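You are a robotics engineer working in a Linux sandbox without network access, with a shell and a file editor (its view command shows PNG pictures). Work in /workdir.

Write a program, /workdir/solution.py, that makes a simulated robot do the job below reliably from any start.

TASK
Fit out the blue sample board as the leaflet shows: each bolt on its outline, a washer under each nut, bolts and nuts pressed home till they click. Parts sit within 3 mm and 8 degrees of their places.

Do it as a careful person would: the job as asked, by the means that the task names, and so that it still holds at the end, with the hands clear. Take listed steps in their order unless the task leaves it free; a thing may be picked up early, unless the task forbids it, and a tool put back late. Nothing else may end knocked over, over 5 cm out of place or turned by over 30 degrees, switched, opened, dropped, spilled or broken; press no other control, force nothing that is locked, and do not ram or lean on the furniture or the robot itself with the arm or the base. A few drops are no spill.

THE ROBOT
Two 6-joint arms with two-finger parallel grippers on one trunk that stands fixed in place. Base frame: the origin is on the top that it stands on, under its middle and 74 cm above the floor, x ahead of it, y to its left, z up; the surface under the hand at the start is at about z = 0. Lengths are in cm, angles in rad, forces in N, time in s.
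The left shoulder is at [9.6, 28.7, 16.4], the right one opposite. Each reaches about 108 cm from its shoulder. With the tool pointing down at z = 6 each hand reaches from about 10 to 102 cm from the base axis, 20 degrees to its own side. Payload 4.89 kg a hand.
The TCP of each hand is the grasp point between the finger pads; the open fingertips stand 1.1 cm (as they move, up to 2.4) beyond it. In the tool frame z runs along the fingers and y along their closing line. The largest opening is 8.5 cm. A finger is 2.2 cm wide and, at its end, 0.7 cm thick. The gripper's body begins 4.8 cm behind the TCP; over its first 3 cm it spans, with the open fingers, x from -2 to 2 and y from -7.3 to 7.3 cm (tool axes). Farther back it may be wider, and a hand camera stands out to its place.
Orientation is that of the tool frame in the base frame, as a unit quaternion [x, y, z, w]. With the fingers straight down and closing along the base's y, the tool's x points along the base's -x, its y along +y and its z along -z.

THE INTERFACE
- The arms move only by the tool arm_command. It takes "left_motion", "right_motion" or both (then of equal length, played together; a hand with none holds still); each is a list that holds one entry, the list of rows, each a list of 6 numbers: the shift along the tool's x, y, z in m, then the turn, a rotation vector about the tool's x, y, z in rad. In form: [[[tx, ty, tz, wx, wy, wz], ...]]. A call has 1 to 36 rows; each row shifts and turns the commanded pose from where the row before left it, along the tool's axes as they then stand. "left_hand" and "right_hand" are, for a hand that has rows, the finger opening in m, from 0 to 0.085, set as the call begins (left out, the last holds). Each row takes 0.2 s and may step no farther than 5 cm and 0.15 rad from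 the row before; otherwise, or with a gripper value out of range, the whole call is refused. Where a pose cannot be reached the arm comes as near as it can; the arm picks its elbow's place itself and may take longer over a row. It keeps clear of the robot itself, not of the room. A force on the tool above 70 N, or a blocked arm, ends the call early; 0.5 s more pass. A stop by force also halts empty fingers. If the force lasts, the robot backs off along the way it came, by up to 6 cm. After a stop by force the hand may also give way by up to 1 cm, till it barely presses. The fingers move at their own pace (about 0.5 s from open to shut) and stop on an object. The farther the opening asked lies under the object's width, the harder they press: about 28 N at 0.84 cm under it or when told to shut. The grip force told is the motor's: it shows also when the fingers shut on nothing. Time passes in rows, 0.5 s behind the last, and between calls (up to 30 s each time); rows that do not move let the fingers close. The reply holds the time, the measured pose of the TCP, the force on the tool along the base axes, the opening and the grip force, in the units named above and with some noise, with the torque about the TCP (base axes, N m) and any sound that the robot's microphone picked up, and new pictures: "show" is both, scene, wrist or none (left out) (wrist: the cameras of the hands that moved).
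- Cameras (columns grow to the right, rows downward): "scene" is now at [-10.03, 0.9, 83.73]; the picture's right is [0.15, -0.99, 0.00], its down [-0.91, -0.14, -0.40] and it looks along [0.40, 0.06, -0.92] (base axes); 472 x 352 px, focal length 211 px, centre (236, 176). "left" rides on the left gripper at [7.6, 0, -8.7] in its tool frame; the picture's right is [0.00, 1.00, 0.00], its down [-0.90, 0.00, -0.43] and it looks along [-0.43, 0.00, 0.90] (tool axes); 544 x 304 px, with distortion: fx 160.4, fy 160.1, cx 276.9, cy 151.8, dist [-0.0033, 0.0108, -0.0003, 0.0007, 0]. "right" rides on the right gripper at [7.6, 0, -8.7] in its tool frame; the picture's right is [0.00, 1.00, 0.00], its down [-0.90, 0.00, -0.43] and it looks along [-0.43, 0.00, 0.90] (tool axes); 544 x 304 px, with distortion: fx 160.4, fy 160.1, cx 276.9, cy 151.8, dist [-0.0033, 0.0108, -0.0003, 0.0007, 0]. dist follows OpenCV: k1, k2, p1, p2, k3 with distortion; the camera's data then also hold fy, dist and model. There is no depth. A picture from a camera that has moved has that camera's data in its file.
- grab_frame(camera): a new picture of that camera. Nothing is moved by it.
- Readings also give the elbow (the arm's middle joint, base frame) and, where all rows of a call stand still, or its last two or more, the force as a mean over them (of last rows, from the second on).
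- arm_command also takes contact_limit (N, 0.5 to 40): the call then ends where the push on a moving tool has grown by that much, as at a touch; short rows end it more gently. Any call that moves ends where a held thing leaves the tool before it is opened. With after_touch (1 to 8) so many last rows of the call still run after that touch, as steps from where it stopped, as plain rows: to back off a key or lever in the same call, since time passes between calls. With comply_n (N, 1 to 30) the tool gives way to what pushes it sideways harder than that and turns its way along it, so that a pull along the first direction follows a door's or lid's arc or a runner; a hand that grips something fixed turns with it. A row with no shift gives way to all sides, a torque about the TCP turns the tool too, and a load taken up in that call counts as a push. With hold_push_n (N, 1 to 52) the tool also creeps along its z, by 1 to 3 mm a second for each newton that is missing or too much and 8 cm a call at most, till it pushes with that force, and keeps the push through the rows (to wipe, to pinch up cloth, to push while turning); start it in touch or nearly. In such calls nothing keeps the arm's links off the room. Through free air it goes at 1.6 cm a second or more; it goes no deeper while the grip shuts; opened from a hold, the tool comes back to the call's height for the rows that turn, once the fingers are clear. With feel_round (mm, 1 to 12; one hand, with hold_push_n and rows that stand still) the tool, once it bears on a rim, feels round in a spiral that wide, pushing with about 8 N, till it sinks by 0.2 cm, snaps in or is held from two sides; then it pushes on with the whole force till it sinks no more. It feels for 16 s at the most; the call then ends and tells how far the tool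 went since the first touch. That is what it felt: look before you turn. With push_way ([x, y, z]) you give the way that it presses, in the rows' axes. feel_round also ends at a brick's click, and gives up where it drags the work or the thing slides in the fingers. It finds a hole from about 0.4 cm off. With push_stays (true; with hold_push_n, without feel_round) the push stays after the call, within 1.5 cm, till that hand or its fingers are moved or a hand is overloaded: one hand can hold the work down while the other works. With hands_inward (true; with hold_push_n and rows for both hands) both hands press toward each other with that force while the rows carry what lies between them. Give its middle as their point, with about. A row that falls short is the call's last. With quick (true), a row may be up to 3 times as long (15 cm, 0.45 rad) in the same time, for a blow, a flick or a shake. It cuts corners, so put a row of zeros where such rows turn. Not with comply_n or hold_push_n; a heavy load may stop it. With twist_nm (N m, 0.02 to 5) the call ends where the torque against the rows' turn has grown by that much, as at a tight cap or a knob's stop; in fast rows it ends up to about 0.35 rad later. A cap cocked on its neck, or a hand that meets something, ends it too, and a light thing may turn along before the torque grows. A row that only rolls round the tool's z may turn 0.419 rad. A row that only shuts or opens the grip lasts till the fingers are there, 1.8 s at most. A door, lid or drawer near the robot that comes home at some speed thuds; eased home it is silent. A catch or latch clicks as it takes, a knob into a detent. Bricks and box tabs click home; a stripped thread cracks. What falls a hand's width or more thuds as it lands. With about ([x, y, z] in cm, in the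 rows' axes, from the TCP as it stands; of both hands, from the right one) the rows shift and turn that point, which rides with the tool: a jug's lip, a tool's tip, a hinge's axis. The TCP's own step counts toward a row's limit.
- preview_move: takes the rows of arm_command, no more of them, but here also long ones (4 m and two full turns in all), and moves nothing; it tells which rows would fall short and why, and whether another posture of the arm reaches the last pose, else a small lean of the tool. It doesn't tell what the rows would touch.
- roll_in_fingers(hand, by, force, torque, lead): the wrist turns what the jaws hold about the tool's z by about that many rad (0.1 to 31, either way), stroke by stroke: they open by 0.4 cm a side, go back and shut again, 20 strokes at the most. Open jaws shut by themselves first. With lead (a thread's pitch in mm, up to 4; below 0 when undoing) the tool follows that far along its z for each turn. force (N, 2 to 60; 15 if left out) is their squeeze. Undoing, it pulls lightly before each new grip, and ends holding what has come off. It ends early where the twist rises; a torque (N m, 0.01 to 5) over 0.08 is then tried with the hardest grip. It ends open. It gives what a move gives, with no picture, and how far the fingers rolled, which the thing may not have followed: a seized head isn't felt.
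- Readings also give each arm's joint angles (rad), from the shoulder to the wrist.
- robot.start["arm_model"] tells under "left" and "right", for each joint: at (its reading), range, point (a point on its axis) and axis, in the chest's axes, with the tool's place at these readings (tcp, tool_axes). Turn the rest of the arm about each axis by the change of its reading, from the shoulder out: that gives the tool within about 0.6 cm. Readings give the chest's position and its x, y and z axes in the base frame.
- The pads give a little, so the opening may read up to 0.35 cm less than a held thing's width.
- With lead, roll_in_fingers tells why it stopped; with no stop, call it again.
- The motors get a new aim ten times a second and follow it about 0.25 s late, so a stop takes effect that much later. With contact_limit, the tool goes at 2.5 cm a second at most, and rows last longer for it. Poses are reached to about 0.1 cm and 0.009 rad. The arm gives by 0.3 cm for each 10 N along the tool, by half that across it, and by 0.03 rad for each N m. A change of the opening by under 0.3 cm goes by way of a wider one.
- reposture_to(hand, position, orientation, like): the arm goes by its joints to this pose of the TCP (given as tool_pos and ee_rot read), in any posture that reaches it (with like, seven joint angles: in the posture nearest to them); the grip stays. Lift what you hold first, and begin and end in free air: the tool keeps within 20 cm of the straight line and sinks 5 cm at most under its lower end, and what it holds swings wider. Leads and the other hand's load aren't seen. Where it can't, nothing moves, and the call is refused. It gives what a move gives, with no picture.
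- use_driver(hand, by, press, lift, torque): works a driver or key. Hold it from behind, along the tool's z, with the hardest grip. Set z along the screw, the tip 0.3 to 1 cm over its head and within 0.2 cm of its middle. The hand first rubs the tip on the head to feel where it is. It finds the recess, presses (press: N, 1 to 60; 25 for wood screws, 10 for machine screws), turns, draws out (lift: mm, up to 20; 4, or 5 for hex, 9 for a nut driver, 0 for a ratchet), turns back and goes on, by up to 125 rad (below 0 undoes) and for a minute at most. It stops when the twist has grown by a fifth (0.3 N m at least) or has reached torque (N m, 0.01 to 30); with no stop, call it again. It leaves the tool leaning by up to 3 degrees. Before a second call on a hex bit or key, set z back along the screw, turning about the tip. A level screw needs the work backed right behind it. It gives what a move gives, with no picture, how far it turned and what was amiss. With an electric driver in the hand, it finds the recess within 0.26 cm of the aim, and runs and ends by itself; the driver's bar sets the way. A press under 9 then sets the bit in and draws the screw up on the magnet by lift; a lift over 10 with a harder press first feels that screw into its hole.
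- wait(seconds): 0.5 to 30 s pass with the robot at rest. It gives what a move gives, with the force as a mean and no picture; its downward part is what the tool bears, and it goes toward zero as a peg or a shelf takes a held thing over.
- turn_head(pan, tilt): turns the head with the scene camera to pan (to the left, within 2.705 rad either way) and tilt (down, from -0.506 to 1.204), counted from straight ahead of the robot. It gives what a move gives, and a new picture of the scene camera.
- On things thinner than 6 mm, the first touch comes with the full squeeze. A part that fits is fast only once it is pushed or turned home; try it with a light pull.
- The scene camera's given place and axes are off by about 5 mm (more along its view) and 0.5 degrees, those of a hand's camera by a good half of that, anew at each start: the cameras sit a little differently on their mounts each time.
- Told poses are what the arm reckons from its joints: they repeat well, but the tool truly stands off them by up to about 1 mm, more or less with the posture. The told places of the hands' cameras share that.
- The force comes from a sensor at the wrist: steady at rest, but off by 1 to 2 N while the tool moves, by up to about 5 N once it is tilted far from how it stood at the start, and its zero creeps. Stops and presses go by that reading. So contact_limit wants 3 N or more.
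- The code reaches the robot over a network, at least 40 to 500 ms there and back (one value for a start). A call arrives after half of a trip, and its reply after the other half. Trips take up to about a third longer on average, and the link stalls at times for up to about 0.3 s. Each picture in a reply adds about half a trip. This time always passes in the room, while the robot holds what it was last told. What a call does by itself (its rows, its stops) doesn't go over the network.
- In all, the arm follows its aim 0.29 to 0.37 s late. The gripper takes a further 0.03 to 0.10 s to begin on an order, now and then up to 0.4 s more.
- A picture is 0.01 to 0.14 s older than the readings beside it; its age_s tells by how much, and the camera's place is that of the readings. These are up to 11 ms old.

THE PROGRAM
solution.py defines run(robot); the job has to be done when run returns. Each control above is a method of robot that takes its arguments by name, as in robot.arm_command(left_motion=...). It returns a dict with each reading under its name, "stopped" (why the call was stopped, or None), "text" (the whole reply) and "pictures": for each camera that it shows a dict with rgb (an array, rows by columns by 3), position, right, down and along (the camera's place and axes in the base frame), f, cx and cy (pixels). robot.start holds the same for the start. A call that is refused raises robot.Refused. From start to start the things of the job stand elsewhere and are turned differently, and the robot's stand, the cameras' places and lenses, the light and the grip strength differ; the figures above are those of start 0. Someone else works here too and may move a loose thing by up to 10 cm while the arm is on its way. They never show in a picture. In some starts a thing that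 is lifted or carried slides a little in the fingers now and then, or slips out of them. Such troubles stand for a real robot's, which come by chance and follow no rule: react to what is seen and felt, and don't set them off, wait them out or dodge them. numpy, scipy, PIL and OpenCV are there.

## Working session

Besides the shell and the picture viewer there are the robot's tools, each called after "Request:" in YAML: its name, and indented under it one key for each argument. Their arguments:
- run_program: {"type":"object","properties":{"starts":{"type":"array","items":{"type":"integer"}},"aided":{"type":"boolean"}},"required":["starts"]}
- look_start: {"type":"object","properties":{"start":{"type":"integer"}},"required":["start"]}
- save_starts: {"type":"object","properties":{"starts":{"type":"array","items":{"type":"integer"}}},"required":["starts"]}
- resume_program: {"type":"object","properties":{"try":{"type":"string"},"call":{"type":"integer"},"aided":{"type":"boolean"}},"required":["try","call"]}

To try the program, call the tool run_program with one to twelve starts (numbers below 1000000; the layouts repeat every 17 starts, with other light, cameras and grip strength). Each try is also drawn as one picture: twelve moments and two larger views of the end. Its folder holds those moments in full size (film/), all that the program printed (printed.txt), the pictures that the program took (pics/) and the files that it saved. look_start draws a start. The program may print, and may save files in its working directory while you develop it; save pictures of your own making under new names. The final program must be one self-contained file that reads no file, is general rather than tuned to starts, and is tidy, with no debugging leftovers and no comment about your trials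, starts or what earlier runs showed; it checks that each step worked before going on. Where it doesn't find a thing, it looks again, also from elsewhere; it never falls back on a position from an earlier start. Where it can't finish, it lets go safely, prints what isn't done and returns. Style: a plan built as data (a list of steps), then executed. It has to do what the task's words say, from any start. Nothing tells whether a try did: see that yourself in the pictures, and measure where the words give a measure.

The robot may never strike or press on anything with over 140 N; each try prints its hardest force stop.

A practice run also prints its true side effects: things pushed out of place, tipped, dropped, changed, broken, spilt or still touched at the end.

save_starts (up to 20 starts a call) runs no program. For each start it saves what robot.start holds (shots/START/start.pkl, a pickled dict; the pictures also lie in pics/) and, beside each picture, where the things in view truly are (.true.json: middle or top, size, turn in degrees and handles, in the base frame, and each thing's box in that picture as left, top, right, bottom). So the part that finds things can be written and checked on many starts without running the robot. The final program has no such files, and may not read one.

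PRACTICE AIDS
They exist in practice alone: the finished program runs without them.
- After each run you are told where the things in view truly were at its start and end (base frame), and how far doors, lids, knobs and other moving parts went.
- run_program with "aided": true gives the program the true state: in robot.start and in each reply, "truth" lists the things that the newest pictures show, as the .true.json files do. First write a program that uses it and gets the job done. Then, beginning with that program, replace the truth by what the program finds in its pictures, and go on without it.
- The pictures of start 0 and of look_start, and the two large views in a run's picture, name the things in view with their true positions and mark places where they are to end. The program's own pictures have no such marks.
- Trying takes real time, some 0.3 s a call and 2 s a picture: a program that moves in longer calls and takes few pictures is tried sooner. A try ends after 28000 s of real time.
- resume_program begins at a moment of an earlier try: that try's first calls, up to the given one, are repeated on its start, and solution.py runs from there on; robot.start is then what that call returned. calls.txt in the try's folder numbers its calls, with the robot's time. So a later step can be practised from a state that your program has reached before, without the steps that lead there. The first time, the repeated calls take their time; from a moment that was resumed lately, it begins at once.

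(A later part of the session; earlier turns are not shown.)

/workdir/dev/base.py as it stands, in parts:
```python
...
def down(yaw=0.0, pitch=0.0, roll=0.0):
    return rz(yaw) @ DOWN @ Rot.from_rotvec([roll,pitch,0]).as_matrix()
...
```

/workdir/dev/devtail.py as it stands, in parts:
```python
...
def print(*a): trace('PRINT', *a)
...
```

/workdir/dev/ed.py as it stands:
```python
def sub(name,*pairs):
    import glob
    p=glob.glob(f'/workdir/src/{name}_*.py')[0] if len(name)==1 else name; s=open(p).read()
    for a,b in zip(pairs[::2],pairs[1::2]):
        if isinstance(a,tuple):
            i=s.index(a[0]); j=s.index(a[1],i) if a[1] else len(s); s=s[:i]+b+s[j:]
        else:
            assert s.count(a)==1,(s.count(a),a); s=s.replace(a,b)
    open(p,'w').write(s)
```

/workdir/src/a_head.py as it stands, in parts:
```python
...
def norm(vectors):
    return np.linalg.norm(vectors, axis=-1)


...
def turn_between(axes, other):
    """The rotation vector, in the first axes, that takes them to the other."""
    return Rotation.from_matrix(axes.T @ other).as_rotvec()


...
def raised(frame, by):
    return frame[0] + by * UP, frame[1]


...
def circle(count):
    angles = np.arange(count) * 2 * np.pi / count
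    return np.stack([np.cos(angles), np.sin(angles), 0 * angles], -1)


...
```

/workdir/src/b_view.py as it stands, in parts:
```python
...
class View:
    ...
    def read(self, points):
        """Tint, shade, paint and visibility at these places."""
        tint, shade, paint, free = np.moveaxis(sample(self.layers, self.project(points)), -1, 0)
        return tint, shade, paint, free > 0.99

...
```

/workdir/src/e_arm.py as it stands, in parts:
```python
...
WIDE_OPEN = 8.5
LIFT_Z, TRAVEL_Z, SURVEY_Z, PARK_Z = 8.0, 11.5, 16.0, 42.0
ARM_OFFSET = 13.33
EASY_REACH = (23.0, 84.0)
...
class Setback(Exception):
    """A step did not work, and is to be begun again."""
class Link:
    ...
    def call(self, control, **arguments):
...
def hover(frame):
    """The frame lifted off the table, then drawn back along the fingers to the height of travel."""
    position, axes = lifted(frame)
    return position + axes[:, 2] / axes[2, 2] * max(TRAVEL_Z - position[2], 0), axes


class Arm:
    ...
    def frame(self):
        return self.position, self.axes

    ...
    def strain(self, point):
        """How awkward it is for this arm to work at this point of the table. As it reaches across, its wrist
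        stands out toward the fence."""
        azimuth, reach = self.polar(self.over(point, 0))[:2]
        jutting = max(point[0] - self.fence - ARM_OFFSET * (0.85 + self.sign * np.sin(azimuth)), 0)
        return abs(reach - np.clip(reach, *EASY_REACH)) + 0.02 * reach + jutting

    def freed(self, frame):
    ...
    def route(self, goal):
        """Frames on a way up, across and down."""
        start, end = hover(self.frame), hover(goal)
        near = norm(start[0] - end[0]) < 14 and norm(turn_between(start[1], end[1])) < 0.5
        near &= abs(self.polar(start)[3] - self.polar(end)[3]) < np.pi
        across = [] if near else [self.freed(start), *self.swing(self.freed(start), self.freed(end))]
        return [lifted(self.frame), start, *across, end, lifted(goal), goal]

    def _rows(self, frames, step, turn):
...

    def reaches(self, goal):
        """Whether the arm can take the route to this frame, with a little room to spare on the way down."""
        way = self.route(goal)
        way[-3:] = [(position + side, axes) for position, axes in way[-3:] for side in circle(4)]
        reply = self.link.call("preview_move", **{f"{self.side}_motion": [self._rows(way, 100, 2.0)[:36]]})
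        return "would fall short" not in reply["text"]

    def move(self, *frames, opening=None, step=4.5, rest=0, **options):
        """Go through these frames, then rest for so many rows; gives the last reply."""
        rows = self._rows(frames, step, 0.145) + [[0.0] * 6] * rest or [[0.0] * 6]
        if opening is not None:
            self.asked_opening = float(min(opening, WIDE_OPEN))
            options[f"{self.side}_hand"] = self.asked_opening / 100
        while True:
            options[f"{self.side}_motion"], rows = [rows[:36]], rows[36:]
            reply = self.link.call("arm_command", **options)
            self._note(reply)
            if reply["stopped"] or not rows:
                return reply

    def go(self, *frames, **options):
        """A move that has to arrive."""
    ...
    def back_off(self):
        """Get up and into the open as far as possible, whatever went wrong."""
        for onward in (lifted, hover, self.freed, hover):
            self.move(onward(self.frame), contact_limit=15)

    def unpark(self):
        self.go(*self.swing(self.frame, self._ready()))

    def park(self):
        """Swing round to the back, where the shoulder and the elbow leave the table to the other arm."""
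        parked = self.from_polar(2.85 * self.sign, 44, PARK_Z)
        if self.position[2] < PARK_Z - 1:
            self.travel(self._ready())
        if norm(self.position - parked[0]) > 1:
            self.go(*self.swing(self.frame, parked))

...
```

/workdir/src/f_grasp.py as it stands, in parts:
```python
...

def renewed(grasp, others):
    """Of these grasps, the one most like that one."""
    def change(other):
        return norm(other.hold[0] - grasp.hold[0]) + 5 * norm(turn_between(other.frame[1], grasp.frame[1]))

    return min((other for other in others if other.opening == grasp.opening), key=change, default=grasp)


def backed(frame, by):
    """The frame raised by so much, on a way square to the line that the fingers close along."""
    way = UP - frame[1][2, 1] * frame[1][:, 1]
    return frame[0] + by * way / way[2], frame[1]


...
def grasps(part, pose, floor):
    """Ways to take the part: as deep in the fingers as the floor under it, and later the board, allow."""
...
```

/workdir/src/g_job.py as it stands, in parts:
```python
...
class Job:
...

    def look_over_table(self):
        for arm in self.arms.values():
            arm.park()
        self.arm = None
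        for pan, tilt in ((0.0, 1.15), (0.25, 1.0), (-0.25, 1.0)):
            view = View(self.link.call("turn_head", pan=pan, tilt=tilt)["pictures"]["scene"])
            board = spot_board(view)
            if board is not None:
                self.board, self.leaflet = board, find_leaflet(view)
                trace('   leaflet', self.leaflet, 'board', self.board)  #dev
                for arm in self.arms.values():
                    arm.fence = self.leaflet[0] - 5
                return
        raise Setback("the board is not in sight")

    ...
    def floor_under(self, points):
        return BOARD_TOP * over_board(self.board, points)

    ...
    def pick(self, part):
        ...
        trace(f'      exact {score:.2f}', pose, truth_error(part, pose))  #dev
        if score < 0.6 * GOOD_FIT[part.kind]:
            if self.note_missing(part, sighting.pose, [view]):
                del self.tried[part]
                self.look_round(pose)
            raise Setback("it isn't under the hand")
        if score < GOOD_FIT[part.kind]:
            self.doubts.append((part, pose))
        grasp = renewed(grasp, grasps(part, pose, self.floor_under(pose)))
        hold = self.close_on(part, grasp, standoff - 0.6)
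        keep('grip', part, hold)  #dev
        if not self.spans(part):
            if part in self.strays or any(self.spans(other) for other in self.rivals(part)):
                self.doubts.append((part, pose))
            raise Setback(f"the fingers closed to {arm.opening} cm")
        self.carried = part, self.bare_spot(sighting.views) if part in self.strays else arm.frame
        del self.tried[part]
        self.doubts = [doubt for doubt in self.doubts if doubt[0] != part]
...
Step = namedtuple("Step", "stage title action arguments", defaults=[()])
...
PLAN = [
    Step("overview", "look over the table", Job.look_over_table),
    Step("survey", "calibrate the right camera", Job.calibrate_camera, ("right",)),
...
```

```bash
cd /workdir && cat src/a_head.py; ls runs/031_start131 runs/031_start131/film | head -40; head -12 runs/031_start131/calls.txt | cut -c1-200
```

```text
"""Fit out the blue sample board: five bolts, then five washers, then five nuts.

Lengths are in cm, angles in rad and forces in N. A frame is a pair (position, rotation matrix).
The pose of a loose part is (x, y, z, yaw, pitch), that of the board (x, y, z, yaw).
"""
from collections import namedtuple
from contextlib import suppress
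from functools import lru_cache
from itertools import groupby, islice, product

import cv2
import numpy as np
from scipy.optimize import least_squares
from scipy.spatial.transform import Rotation

# ---------------------------------------------------------------- the kit


class Size(namedtuple("Size", "name thread flats head length washer washer_high nut_high")):
    @property
    def corners(self):
        return self.flats * 2 / np.sqrt(3)


SIZES = (
    Size("M10", 1.0, 1.7, 0.64, 6.64, 2.0, 0.20, 0.8),
    Size("M12", 1.2, 1.9, 0.75, 7.25, 2.4, 0.25, 1.0),
    Size("M16", 1.6, 2.4, 1.00, 8.00, 3.0, 0.30, 1.3),
    Size("M20", 2.0, 3.0, 1.25, 9.25, 3.7, 0.30, 1.6),
    Size("M24", 2.4, 3.6, 1.50, 10.5, 4.4, 0.40, 1.9),
)

# The board's x runs from M10 to M24, its y from the pegs to the tips of the bolts.
BOARD_HALF = np.array([16.5, 10.0])
BOARD_TOP = 2.07
BORDER_LINE = (16.17, 9.71)
COLUMN_X = (-12.69, -6.49, -0.29, 5.91, 12.11)
PEG_Y = -5.0
HEAD_Y = -1.4
LEAFLET_HALF_WIDTH, LEAFLET_DEPTH, LEAFLET_LEAN, LEAFLET_HEIGHT = 21.0, 19.0, 13.4, 26.5


class Part(namedtuple("Part", "kind column")):
    """A bolt (x toward its tip), a washer or a nut (x toward a corner), with the origin in its middle."""

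    def __str__(self):
        return f"{self.size.name} {self.kind}"

    @property
    def size(self):
        return SIZES[self.column]

    @property
    def width(self):
        """What the fingers span when they hold it."""
        return {"bolt": self.size.thread, "washer": self.size.washer, "nut": self.size.flats}[self.kind]

    @property
    def height(self):
        return {"bolt": self.size.thread, "washer": self.size.washer_high, "nut": self.size.nut_high}[self.kind]

    @property
    def lying_z(self):
        """Height of its middle over the surface that it lies on."""
        return 0.27 * self.size.flats + 0.23 * self.size.thread if self.kind == "bolt" else self.height / 2

    @property
    def seat(self):
        """Its place, in the board's axes from the middle of the board's face."""
        size, x = self.size, COLUMN_X[self.column]
        if self.kind == "bolt":
            return np.array([x, HEAD_Y + size.length / 2, size.corners / 2 + 0.22])
        return np.array([x, PEG_Y, self.height / 2 + (size.washer_high if self.kind == "nut" else 0.0)])


# ---------------------------------------------------------------- geometry

UP = np.array([0.0, 0.0, 1.0])
FINGERS_DOWN = np.diag([-1.0, 1.0, -1.0])


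def wrap(angle, period=2 * np.pi):
    return (angle + period / 2) % period - period / 2


def norm(vectors):
    return np.linalg.norm(vectors, axis=-1)


def rotation(vector):
    return Rotation.from_rotvec(vector).as_matrix()


def turn_between(axes, other):
    """The rotation vector, in the first axes, that takes them to the other."""
    return Rotation.from_matrix(axes.T @ other).as_rotvec()


def turned(yaw, pitch=0.0):
    """Rotation matrices for a pitch about y followed by a yaw about z."""
    yaw, pitch = np.broadcast_arrays(yaw, pitch)
    c, s, cp, sp = np.cos(yaw), np.sin(yaw), np.cos(pitch), np.sin(pitch)
    entries = [c * cp, -s, c * sp, s * cp, c, s * sp, -sp, 0 * c, cp]
    return np.stack(entries, -1).reshape(yaw.shape + (3, 3))


def pointing_down(yaw, lean=0.0, roll=0.0):
    """Tool axes with the fingers down and the hand camera looking toward yaw."""
    return turned(yaw) @ FINGERS_DOWN @ rotation([roll, lean, 0.0])


def at_height(point, z):
    return np.array([point[0], point[1], z])


def raised(frame, by):
    return frame[0] + by * UP, frame[1]


def frame_of(pose):
    return pose[..., :3], turned(pose[..., 3], pose[..., 4])


def placed(frame, points):
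    """Points given in one frame, or in a stack of frames, in the base's axes."""
    return frame[0][..., None, :] + points @ np.swapaxes(frame[1], -1, -2)


def from_board(board, points):
    return board[:3] + np.asarray(points) @ turned(board[3]).T


def to_board(board, points):
    return (np.asarray(points) - board[:3]) @ turned(board[3])


def over_board(board, points):
    return np.all(np.abs(to_board(board, points[..., :3])[..., :2]) < BOARD_HALF, -1)


def grid(*axes):
    return np.stack(np.meshgrid(*axes, indexing="ij"), -1).reshape(-1, len(axes)).astype(float)


def circle(count):
    angles = np.arange(count) * 2 * np.pi / count
    return np.stack([np.cos(angles), np.sin(angles), 0 * angles], -1)


def climb(score, start, spread, rounds=9, count=120):
    """Maximise a vectorised score by sampling ever closer round the best samples."""
    random = np.random.default_rng(0)
    best, spread = np.array(start, float), np.array(spread, float)
    for _ in range(rounds):
        steps = random.normal(size=(count // 2, len(best))) * spread
        samples = np.vstack([best, best + steps, best - steps])
        best = samples[np.argsort(-score(samples))[:5]].mean(0)
        spread *= 0.7
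    return best


def fingertip(opening):
    """How far the fingertips stand beyond the TCP: they swing on links as the gripper closes."""
    link = 5.7
    return 2.4 - 0.92 * (link - np.sqrt(link ** 2 - (opening / 2 - 0.5) ** 2))


def hand_pieces(opening):
    """The corners of the convex pieces of the gripper, in the tool frame."""
    y, z = opening / 2, fingertip(opening)
    outlines = (
        (1.1, [(y, z), (y + 0.7, z), (y + 1.4, z - 1.9), (y + 1.4, z - 3.8), (y, z - 3.8)]),
        (1.5, [(y, z - 3.8), (y + 1.6, z - 3.6), (y + 3.2, z - 4.8), (y + 3.2, z - 5.8), (y, z - 5.8)]),
        (2.0, [(y + 0.1, z - 4.2), (y + 1.5, z - 4.2), (y + 3.1, z - 5.3), (6.9, -9.0), (0.6, -8.0)]),
    )
    palm = [np.vstack([circle(12) * (3.3, 3.6, 0) - 5.9 * UP, circle(12) * (3.9, 4.3, 0) - 9.0 * UP]),
            grid([-1.6, 1.6], [-2.1, 2.1], [-9.0, -5.0])]
    return palm + [np.array([(x, side * b, c) for x in (-half, half) for b, c in outline])
                   for side in (-1, 1) for half, outline in outlines]


runs/031_start131:
calls.txt
film
film.png
log.pkl
out.txt
pics
printed.txt
solution.py

runs/031_start131/film:
00_0s.png
01_9s.png
02_19s.png
03_20s.png
04_28s.png
05_33s.png
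06_43s.png
07_51s.png
08_58s.png
09_63s.png
10_69s.png
11_73s.png
1 1.7 s arm_command
2 9.2 s arm_command
3 11.4 s arm_command
4 18.9 s arm_command
5 20.0 s turn_head
6 27.7 s arm_command
7 30.0 s arm_command
8 30.3 s preview_move
9 30.4 s preview_move
10 30.4 s preview_move
11 30.5 s preview_move
12 30.6 s preview_move
```

Request:
look_start:
  start: 131

```text
time: 0.0
left_tool_pos: [58.01, 26.14, 32.19]
left_ee_rot: [0.0, 1.0, 0.0, -0.001]
left_force: [0.0, 0.0, 0.0]
left_wrist_torque: [0.0, 0.0, 0.0]
left_opening: 8.53
left_grasp_force: 0.1
left_joint angles: [0.047, 0.084, 0.0, 1.546, 1.63, 1.571, 0.047]
left_elbow: [9.6, 41.11, 58.81]
right_tool_pos: [60.68, -21.93, 25.43]
right_ee_rot: [0.0, 1.0, 0.0, 0.0]
right_force: [0.0, 0.0, 0.0]
right_wrist_torque: [0.0, 0.0, 0.0]
right_opening: 8.53
right_grasp_force: 0.1
right_joint angles: [0.12, 0.201, 0.0, 1.588, 1.787, 1.571, 0.12]
right_elbow: [14.31, -40.31, 58.09]
chest position: [0.0, -0.0, 16.4]
chest axes: [[1.0, -0.0002, 0.0], [0.0002, 1.0, 0.0], [0.0, 0.0, 1.0]]
head pan, tilt: [0.084, 1.166]
pictures: runs/032_start131/pics/000_scene.png, runs/032_start131/pics/000_right.png, runs/032_start131/pics/000_left.png
```

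View /workdir/runs/032_start131/pics/000_scene.png

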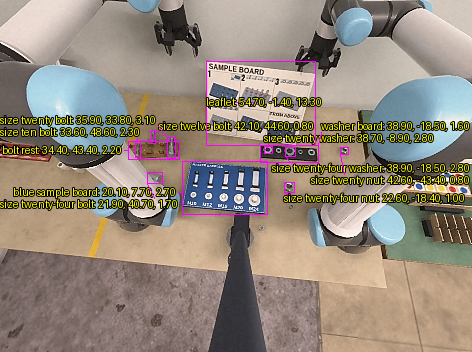

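```bash
cd /workdir && cat > dev/startpose.py <<'E'
exec(open('/workdir/dev/load.py').read())
import os
seen={}
for run in sorted(glob.glob('/workdir/runs/*_start*')):
    s=int(run.split('start')[-1])
    if s in seen or not os.path.exists(run+'/log.pkl'): continue
    f=open(run+'/log.pkl','rb'); P={}; leaf=[]
    for i in range(40):
        try: tag,x=pickle.load(f)
        except Exception: break
        if tag!='call': continue
        n,name,kw,d=x
        for t in d.get('truth') or []:
            if t['name'].endswith('leaflet'): leaf.append((n,t['centre'][:2],t['yaw']))
        if name=='arm_command':
            for h in ('left','right'):
                if h+'_motion' in kw and h not in P:
                    r=np.array(kw[h+'_motion'][0]).sum(0)[:3]*100
                    P[h]=np.round(np.array(d[h+'_tool_pos'])-r*(-1,1,-1),0)
    seen[s]=1
    if len(P)==2 and leaf: print(run.split('/')[-1],s%17,P['left'],P['right'],leaf[0],leaf[-1] if leaf[-1][1]!=leaf[0][1] else '')
E
python3 dev/startpose.py | sort -k2 -n | cut -c1-150 | awk '$2==12 || $2==16 || $2==10 || $2==15 || $2==14'; ls shots | tr '\n' ' '
```

```text
021_start95 10 [64. 22. 27.] [ 53. -19.  32.] (1, [58.4, -8.1], -92.0) 
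024_start10 10 [65. 36. 27.] [ 57. -24.  33.] (1, [58.4, -8.1], -92.0) 
026_start129 10 [52. 21. 35.] [ 53. -20.  34.] (1, [58.4, -8.1], -92.0) 
016_start12 12 [52. 21. 30.] [ 53. -17.  27.] (1, [54.7, -1.4], -94.0) 
021_start97 12 [61. 33. 30.] [ 53. -19.  27.] (1, [54.7, -1.4], -94.0) 
023_start114 12 [49. 26. 34.] [ 64. -28.  25.] (1, [54.7, -1.4], -94.0) 
027_start131 12 [58. 26. 32.] [ 61. -22.  25.] (1, [54.7, -1.4], -94.0) (38, [53.5, -1.7], -96.0)
021_start99 14 [56.  5. 31.] [ 48. -43.  33.] (9, [56.4, -2.0], -90.0) 
022_start14 14 [56.  5. 27.] [ 57. -49.  30.] (8, [56.4, -2.0], -90.0) 
027_start133 14 [55. 10. 31.] [ 50. -42.  33.] (9, [56.4, -2.0], -90.0) 
020_start83 15 [47. 45. 28.] [56. -6. 30.] (1, [57.2, 17.5], -89.0) 
023_start100 15 [59. 49. 31.] [ 55. -11.  24.] (1, [57.2, 17.5], -89.0) 
024_start15 15 [52. 38. 35.] [56. -5. 26.] (1, [57.2, 17.5], -89.0) 
028_start134 15 [57. 41. 31.] [56. -5. 32.] (1, [57.2, 17.5], -89.0) 
021_start84 16 [54. 14. 26.] [ 48. -30.  27.] (8, [53.6, -0.4], -86.0) 
023_start101 16 [54. 16. 27.] [ 49. -27.  25.] (8, [53.6, -0.4], -86.0) 
024_start16 16 [60. 15. 29.] [ 59. -29.  30.] (1, [53.6, -0.5], -86.0) 
028_start135 16 [63. 17. 27.] [ 54. -28.  34.] (1, [53.6, -0.5], -86.0) 
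0 1 10 11 12 13 14 15 16 2 3 4 5 6 7 8 9 
```

```bash
cd /workdir && cp -r src dev/src_old5 && cat > /tmp/e.py <<'E'
exec(open('/workdir/dev/ed.py').read())
sub('e',
'''        return abs(reach - np.clip(reach, *EASY_REACH)) + 0.02 * reach + jutting
''','''        return max(EASY_REACH[0] - reach, 0, 2 * (reach - EASY_REACH[1])) + 0.02 * reach + jutting
''',
('''    def reaches(self, goal):''','''    def move(self'''),
'''    def can_go(self, *frames):
        reply = self.link.call("preview_move", **{f"{self.side}_motion": [self._rows(frames, 100, 2.0)[:36]]})
        return "would fall short" not in reply["text"]

    def reaches(self, goal):
        """Whether the arm can take the route to this frame, with a little room to spare on the way down."""
        way = self.route(goal)
        return self.can_go(*way[:-3], *((position + side, axes) for position, axes in way[-3:] for side in circle(4)))

''',
'''            self.move(onward(self.frame), contact_limit=15)
''','''            self.move(onward(self.frame), contact_limit=15)
        for side in np.vstack([1.5 * circle(8), 4 * circle(8)]):
            aside = self.position + side, self.axes
            if self.position[2] < TRAVEL_Z - 1 and self.can_go(aside, hover(aside)):
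                self.move(aside, hover(aside), contact_limit=8)
''',
'LIFT_Z, TRAVEL_Z, SURVEY_Z, PARK_Z = 8.0, 11.5, 16.0, 42.0','LIFT_Z, TRAVEL_Z, SURVEY_Z, OVER_LEAFLET_Z, PARK_Z = 8.0, 11.5, 16.0, 33.0, 42.0')
sub('f',
('def renewed(','def backed('),
'''def renewed(grasp, others):
    """Of these grasps, the few that are most like that one."""
    def change(other):
        return norm(other.hold[0] - grasp.hold[0]) + 5 * norm(turn_between(other.frame[1], grasp.frame[1]))

    return sorted((other for other in others if other.opening == grasp.opening), key=change)[:4] or [grasp]


''')
sub('g',
'''        grasp = renewed(grasp, grasps(part, pose, self.floor_under(pose)))
''','''        options = renewed(grasp, grasps(part, pose, self.floor_under(pose)))
        grasp = next((option for option in options if arm.reaches(option.frame)), None)
        if grasp is None:
            raise Setback("it lies just out of reach")
''',
'''        for arm in self.arms.values():
            arm.park()
        self.arm = None
''','''        for arm in self.arms.values():
            arm.park()
        self.arm = None
''',
'''    def look_over_table(self):
''','''    def raise_hands(self):
        """Straight up, for a hand may stand behind the leaflet."""
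        for arm in self.arms.values():
            arm.go(raised(arm.frame, max(OVER_LEAFLET_Z - arm.position[2], 0)))

    def look_over_table(self):
''',
'''    Step("overview", "look over''','''    Step("start", "raise the hands", Job.raise_hands),
    Step("overview", "look over''')
E
python3 /tmp/e.py && python3 dev/build.py && python3 dev/lint.py; cat dev/build.py; cat dev/sum.py; cat dev/x8.py
```

```text
1754 lines
long 384 130 trace('      board', np.round(board, 3), agreeing.sum(), round(agreein
dev 384     trace('      board', np.round(board, 3), agreeing.sum(), round(agreeing.mean(), 2), round((tint[seen] > 0.7).mean(), 2))  #dev
dev 403     trace('      spot', round(best, 2), pose)  #dev
dev 430     trace('      calib', np.round(state, 4), [(len(e), round(np.median(np.abs(e)), 2)) for e in errors(state)])  #dev
dev 1084                 trace('   leaflet', self.leaflet, 'board', self.board)  #dev
dev 1101         keep('mount', side, arm.mount)  #dev
long 1168 156 trace(f'      candidate {fit:.2f} {score - doubt:.2f} rival {self.riva
dev 1168                 trace(f'      candidate {fit:.2f} {score - doubt:.2f} rival {self.rival_score(part, pose, views):.2f}', pose, truth_error(part, pose))  #dev
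dev 1190         trace(f'      upright {new.max():.2f}', top, truth_error(part, np.append(top, (0, 0))))  #dev
dev 1217         trace('      drag', part, arm.polar(frame), way, arm.position - frame[0], arm.force - unloaded)  #dev
dev 1220         trace('      dragged', arm.position - frame[0], arm.force - unloaded)  #dev
dev 1248         trace('      clutch', part, round(grasp.opening, 1), arm.opening, arm.position - grasp.frame[0])  #dev
long 1278 127 keep('stray', part, self.strays[part], len(views), self.board, [tuple(
dev 1278             keep('stray', part, self.strays[part], len(views), self.board, [tuple(p) for p in self.fitted], self.leaflet)  #dev
dev 1340         keep('close', part, pose, len(views), self.board, [tuple(p) for p in self.fitted], self.leaflet)  #dev
long 1381 230 trace('      grasp', arm.side, round(cost(grasp), 2), arm.polar(grasp.
dev 1381                     trace('      grasp', arm.side, round(cost(grasp), 2), arm.polar(grasp.frame), round(grasp.opening, 2), grasp.hold and grasp.hold[0], len(out_of_reach), round(intrusion(*grasp[:2], self.board, blocks), 2))  #dev
dev 1422         keep('pick', part, sighting.pose, len(sighting.views) + 1)  #dev
dev 1425         trace(f'      exact {score:.2f}', pose, truth_error(part, pose))  #dev
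dev 1438         keep('grip', part, hold)  #dev
dev 1465         trace('      grip', arm.opening, 'miss', miss, 'F', arm.force, touched)  #dev
dev 1476             trace('      pinched', arm.opening)  #dev
long 1528 159 trace('      slide', round((arm.position - entry[0]) @ onward - BOLT_L
dev 1528                 trace('      slide', round((arm.position - entry[0]) @ onward - BOLT_LEEWAY, 2), round(arm.position[2] - entry[0][2], 2), round(push, 1))  #dev
dev 1540             trace('      press', arm.position, load, self.link.clicks - clicks)  #dev
dev 1546         trace('      eased', arm.force - unloaded, self.link.clicks - clicks)  #dev
dev 1556         keep('over', part, hold, self.board)  #dev
dev 1557         trace('      over', truth_seat(part), 'F', arm.force)  #dev
dev 1566         trace('      in', arm.position - seat[0], 'F', arm.force - unloaded)  #dev
dev 1570             trace('      felt', arm.position - seat[0], 'F', arm.force - unloaded)  #dev
dev 1578         arm.look()  #dev
dev 1579         keep('done', part, self.board)  #dev
dev 1580         trace('      done', self.link.clicks - clicks, truth_seat(part))  #dev
dev 1601         trace('      touch', part, arm.position - seat[0], 'F', arm.force - unloaded)  #dev
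dev 1607         trace('      repressed', self.link.clicks - clicks, truth_seat(part))  #dev
dev 1627         trace('      clicks', self.link.clicks, 'short', self.unclicked())  #dev
dev 1635         arm.look()  #dev
dev 1636         trace('      END', *(f'\n           END {part} {truth_seat(part)}' for part in self.fitted))  #dev
dev 1654             trace('      LOST', part, arm.position, arm.opening)  #dev
dev 1689     trace(step.title)  #dev
dev 1721 def trace(*a): _b.print(f'{_N[0]:4d}', *a, file=_out, flush=True)
dev 1722 def print(*a): trace('PRINT', *a)
dev 1723 def keep(tag, *a): _pk.dump((tag, [tuple(x) if isinstance(x, Part) else x for x in a]), _log); _log.flush()
dev 1725 def truth_error(part, pose):
long 1729 153 return f"TRUE err {(pose[:3] - t['centre']) @ turned(pose[3])} yaw {np
dev 1730 def truth_seat(part):
long 1733 165 return f"TRUE seat {to_board(np.array([*b['centre'][:2], BOARD_TOP, np
dev 1742             for t in d.get('truth') or []: _TRUTH[t['name']] = t
long 1743 208 extra = [l[:150] for l in d['text'].split('\n') if not l.startswith(('
dev 1744             if extra and (name != 'preview_move' or 'would fall' in d['text']): trace('         >', name[:7], extra)
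dev 1751     _out = open('out.txt', 'w'); _log = open('log.pkl', 'wb')
dev 1753     except _Enough: trace('PRINT CAPPED')
dev 1754     except Exception: trace(_tb.format_exc()); raise
unused local run {'_out', '_log'}
undefined set()
import sys,glob,re
s=''.join(open(f).read() for f in sorted(glob.glob('/workdir/src/[a-y]_*.py')))
if 'final' in sys.argv: s=''.join(l for l in s.splitlines(True) if not l.rstrip().endswith('#dev'))
else:
    for extra in sys.argv[1:]: s+='\n'+open(extra).read()
    s+=open('/workdir/dev/devtail.py').read()
s=re.sub(r'\n+(# -{64} )',r'\n\n\n\1',s)
compile(s,'s','exec'); open('/workdir/solution.py','w').write(s); print(len(s.splitlines()),'lines')
import sys,glob,re,collections
import numpy as np
for run in sorted(glob.glob(f'/workdir/runs/{sys.argv[1]}'),key=lambda r:(r[14:17],int(r.split('start')[1]))):
    t=open(run+'/out.txt').read(); n=int(run.split('start')[1])
    P=collections.OrderedDict()
    for c,m in re.findall(r'(\d+) PRINT (.*)',t): P.setdefault(m.replace('fit the ',''),[]).append(c)
    E=[(p,np.array(v.split(),float),float(y),int(tl)) for p,v,y,tl in re.findall(r'END (M\d+ \w+) TRUE seat \[(.*?)\] yaw (\S+) tilt (\d+)',t)]
    worst=max(E,key=lambda e:np.linalg.norm(e[1])) if E else None
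    print(run[14:],f'(L{n%17})',len(E),'parts; worst',worst and (worst[0],worst[1].tolist()),re.findall(r'clicks (.*)',t)[-1:], 'lost',re.findall(r'(\d+) +LOST (M\d+ \w)',t),'repress',t.count('repressed'), 'TRACEBACK' if 'Traceback' in t else '')
    for k,v in P.items():
        if 'fitted out' not in k: print('     ',k,','.join(v[:8]))
# dev only: drop nuts (and some bolts) over the board; small kit for speed
_P = {"bolt": 0.1, "washer": 0.0, "nut": 0.9}
ATTEMPTS, PASSES = 4, 1
_CAP = [1400]
_place = Job.place; _rng = []; _slipped = set()
def _slip(self, part, hold):
    if not _rng: _rng.append(np.random.default_rng(int(self.board[0] * 1000)))
    r, arm = _rng[0], self.arm
    if part in _slipped or r.random() > _P[part.kind]: _slipped.add(part); return _place(self, part, hold)
    _slipped.add(part); u = r.random(); setting = self.choose_setting(part, [hold])
    if setting is None: return _place(self, part, hold)
    seat = seat_frame(part, self.board, *setting)
    if u < 0.75:
        a, b = hover(arm.frame), hover(seat); how = 'way'; d = (a[0] - b[0]) / norm(a[0] - b[0])
        arm.travel((b[0] + d * r.uniform(0, 7), b[1])); v = -d * r.uniform(0, 1.0)
    else: arm.travel(raised(seat, r.uniform(3.5, 6.5))); how = 'over'; v = 0 * UP
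    arm.move((arm.position + 3 * v, arm.axes), step=max(norm(v), .1), opening=part.width + 0.7, rest=2); arm.move(rest=2); arm.grip(0.0)
    raise Setback(f"SLIP {how}")
Job.place = _slip
```

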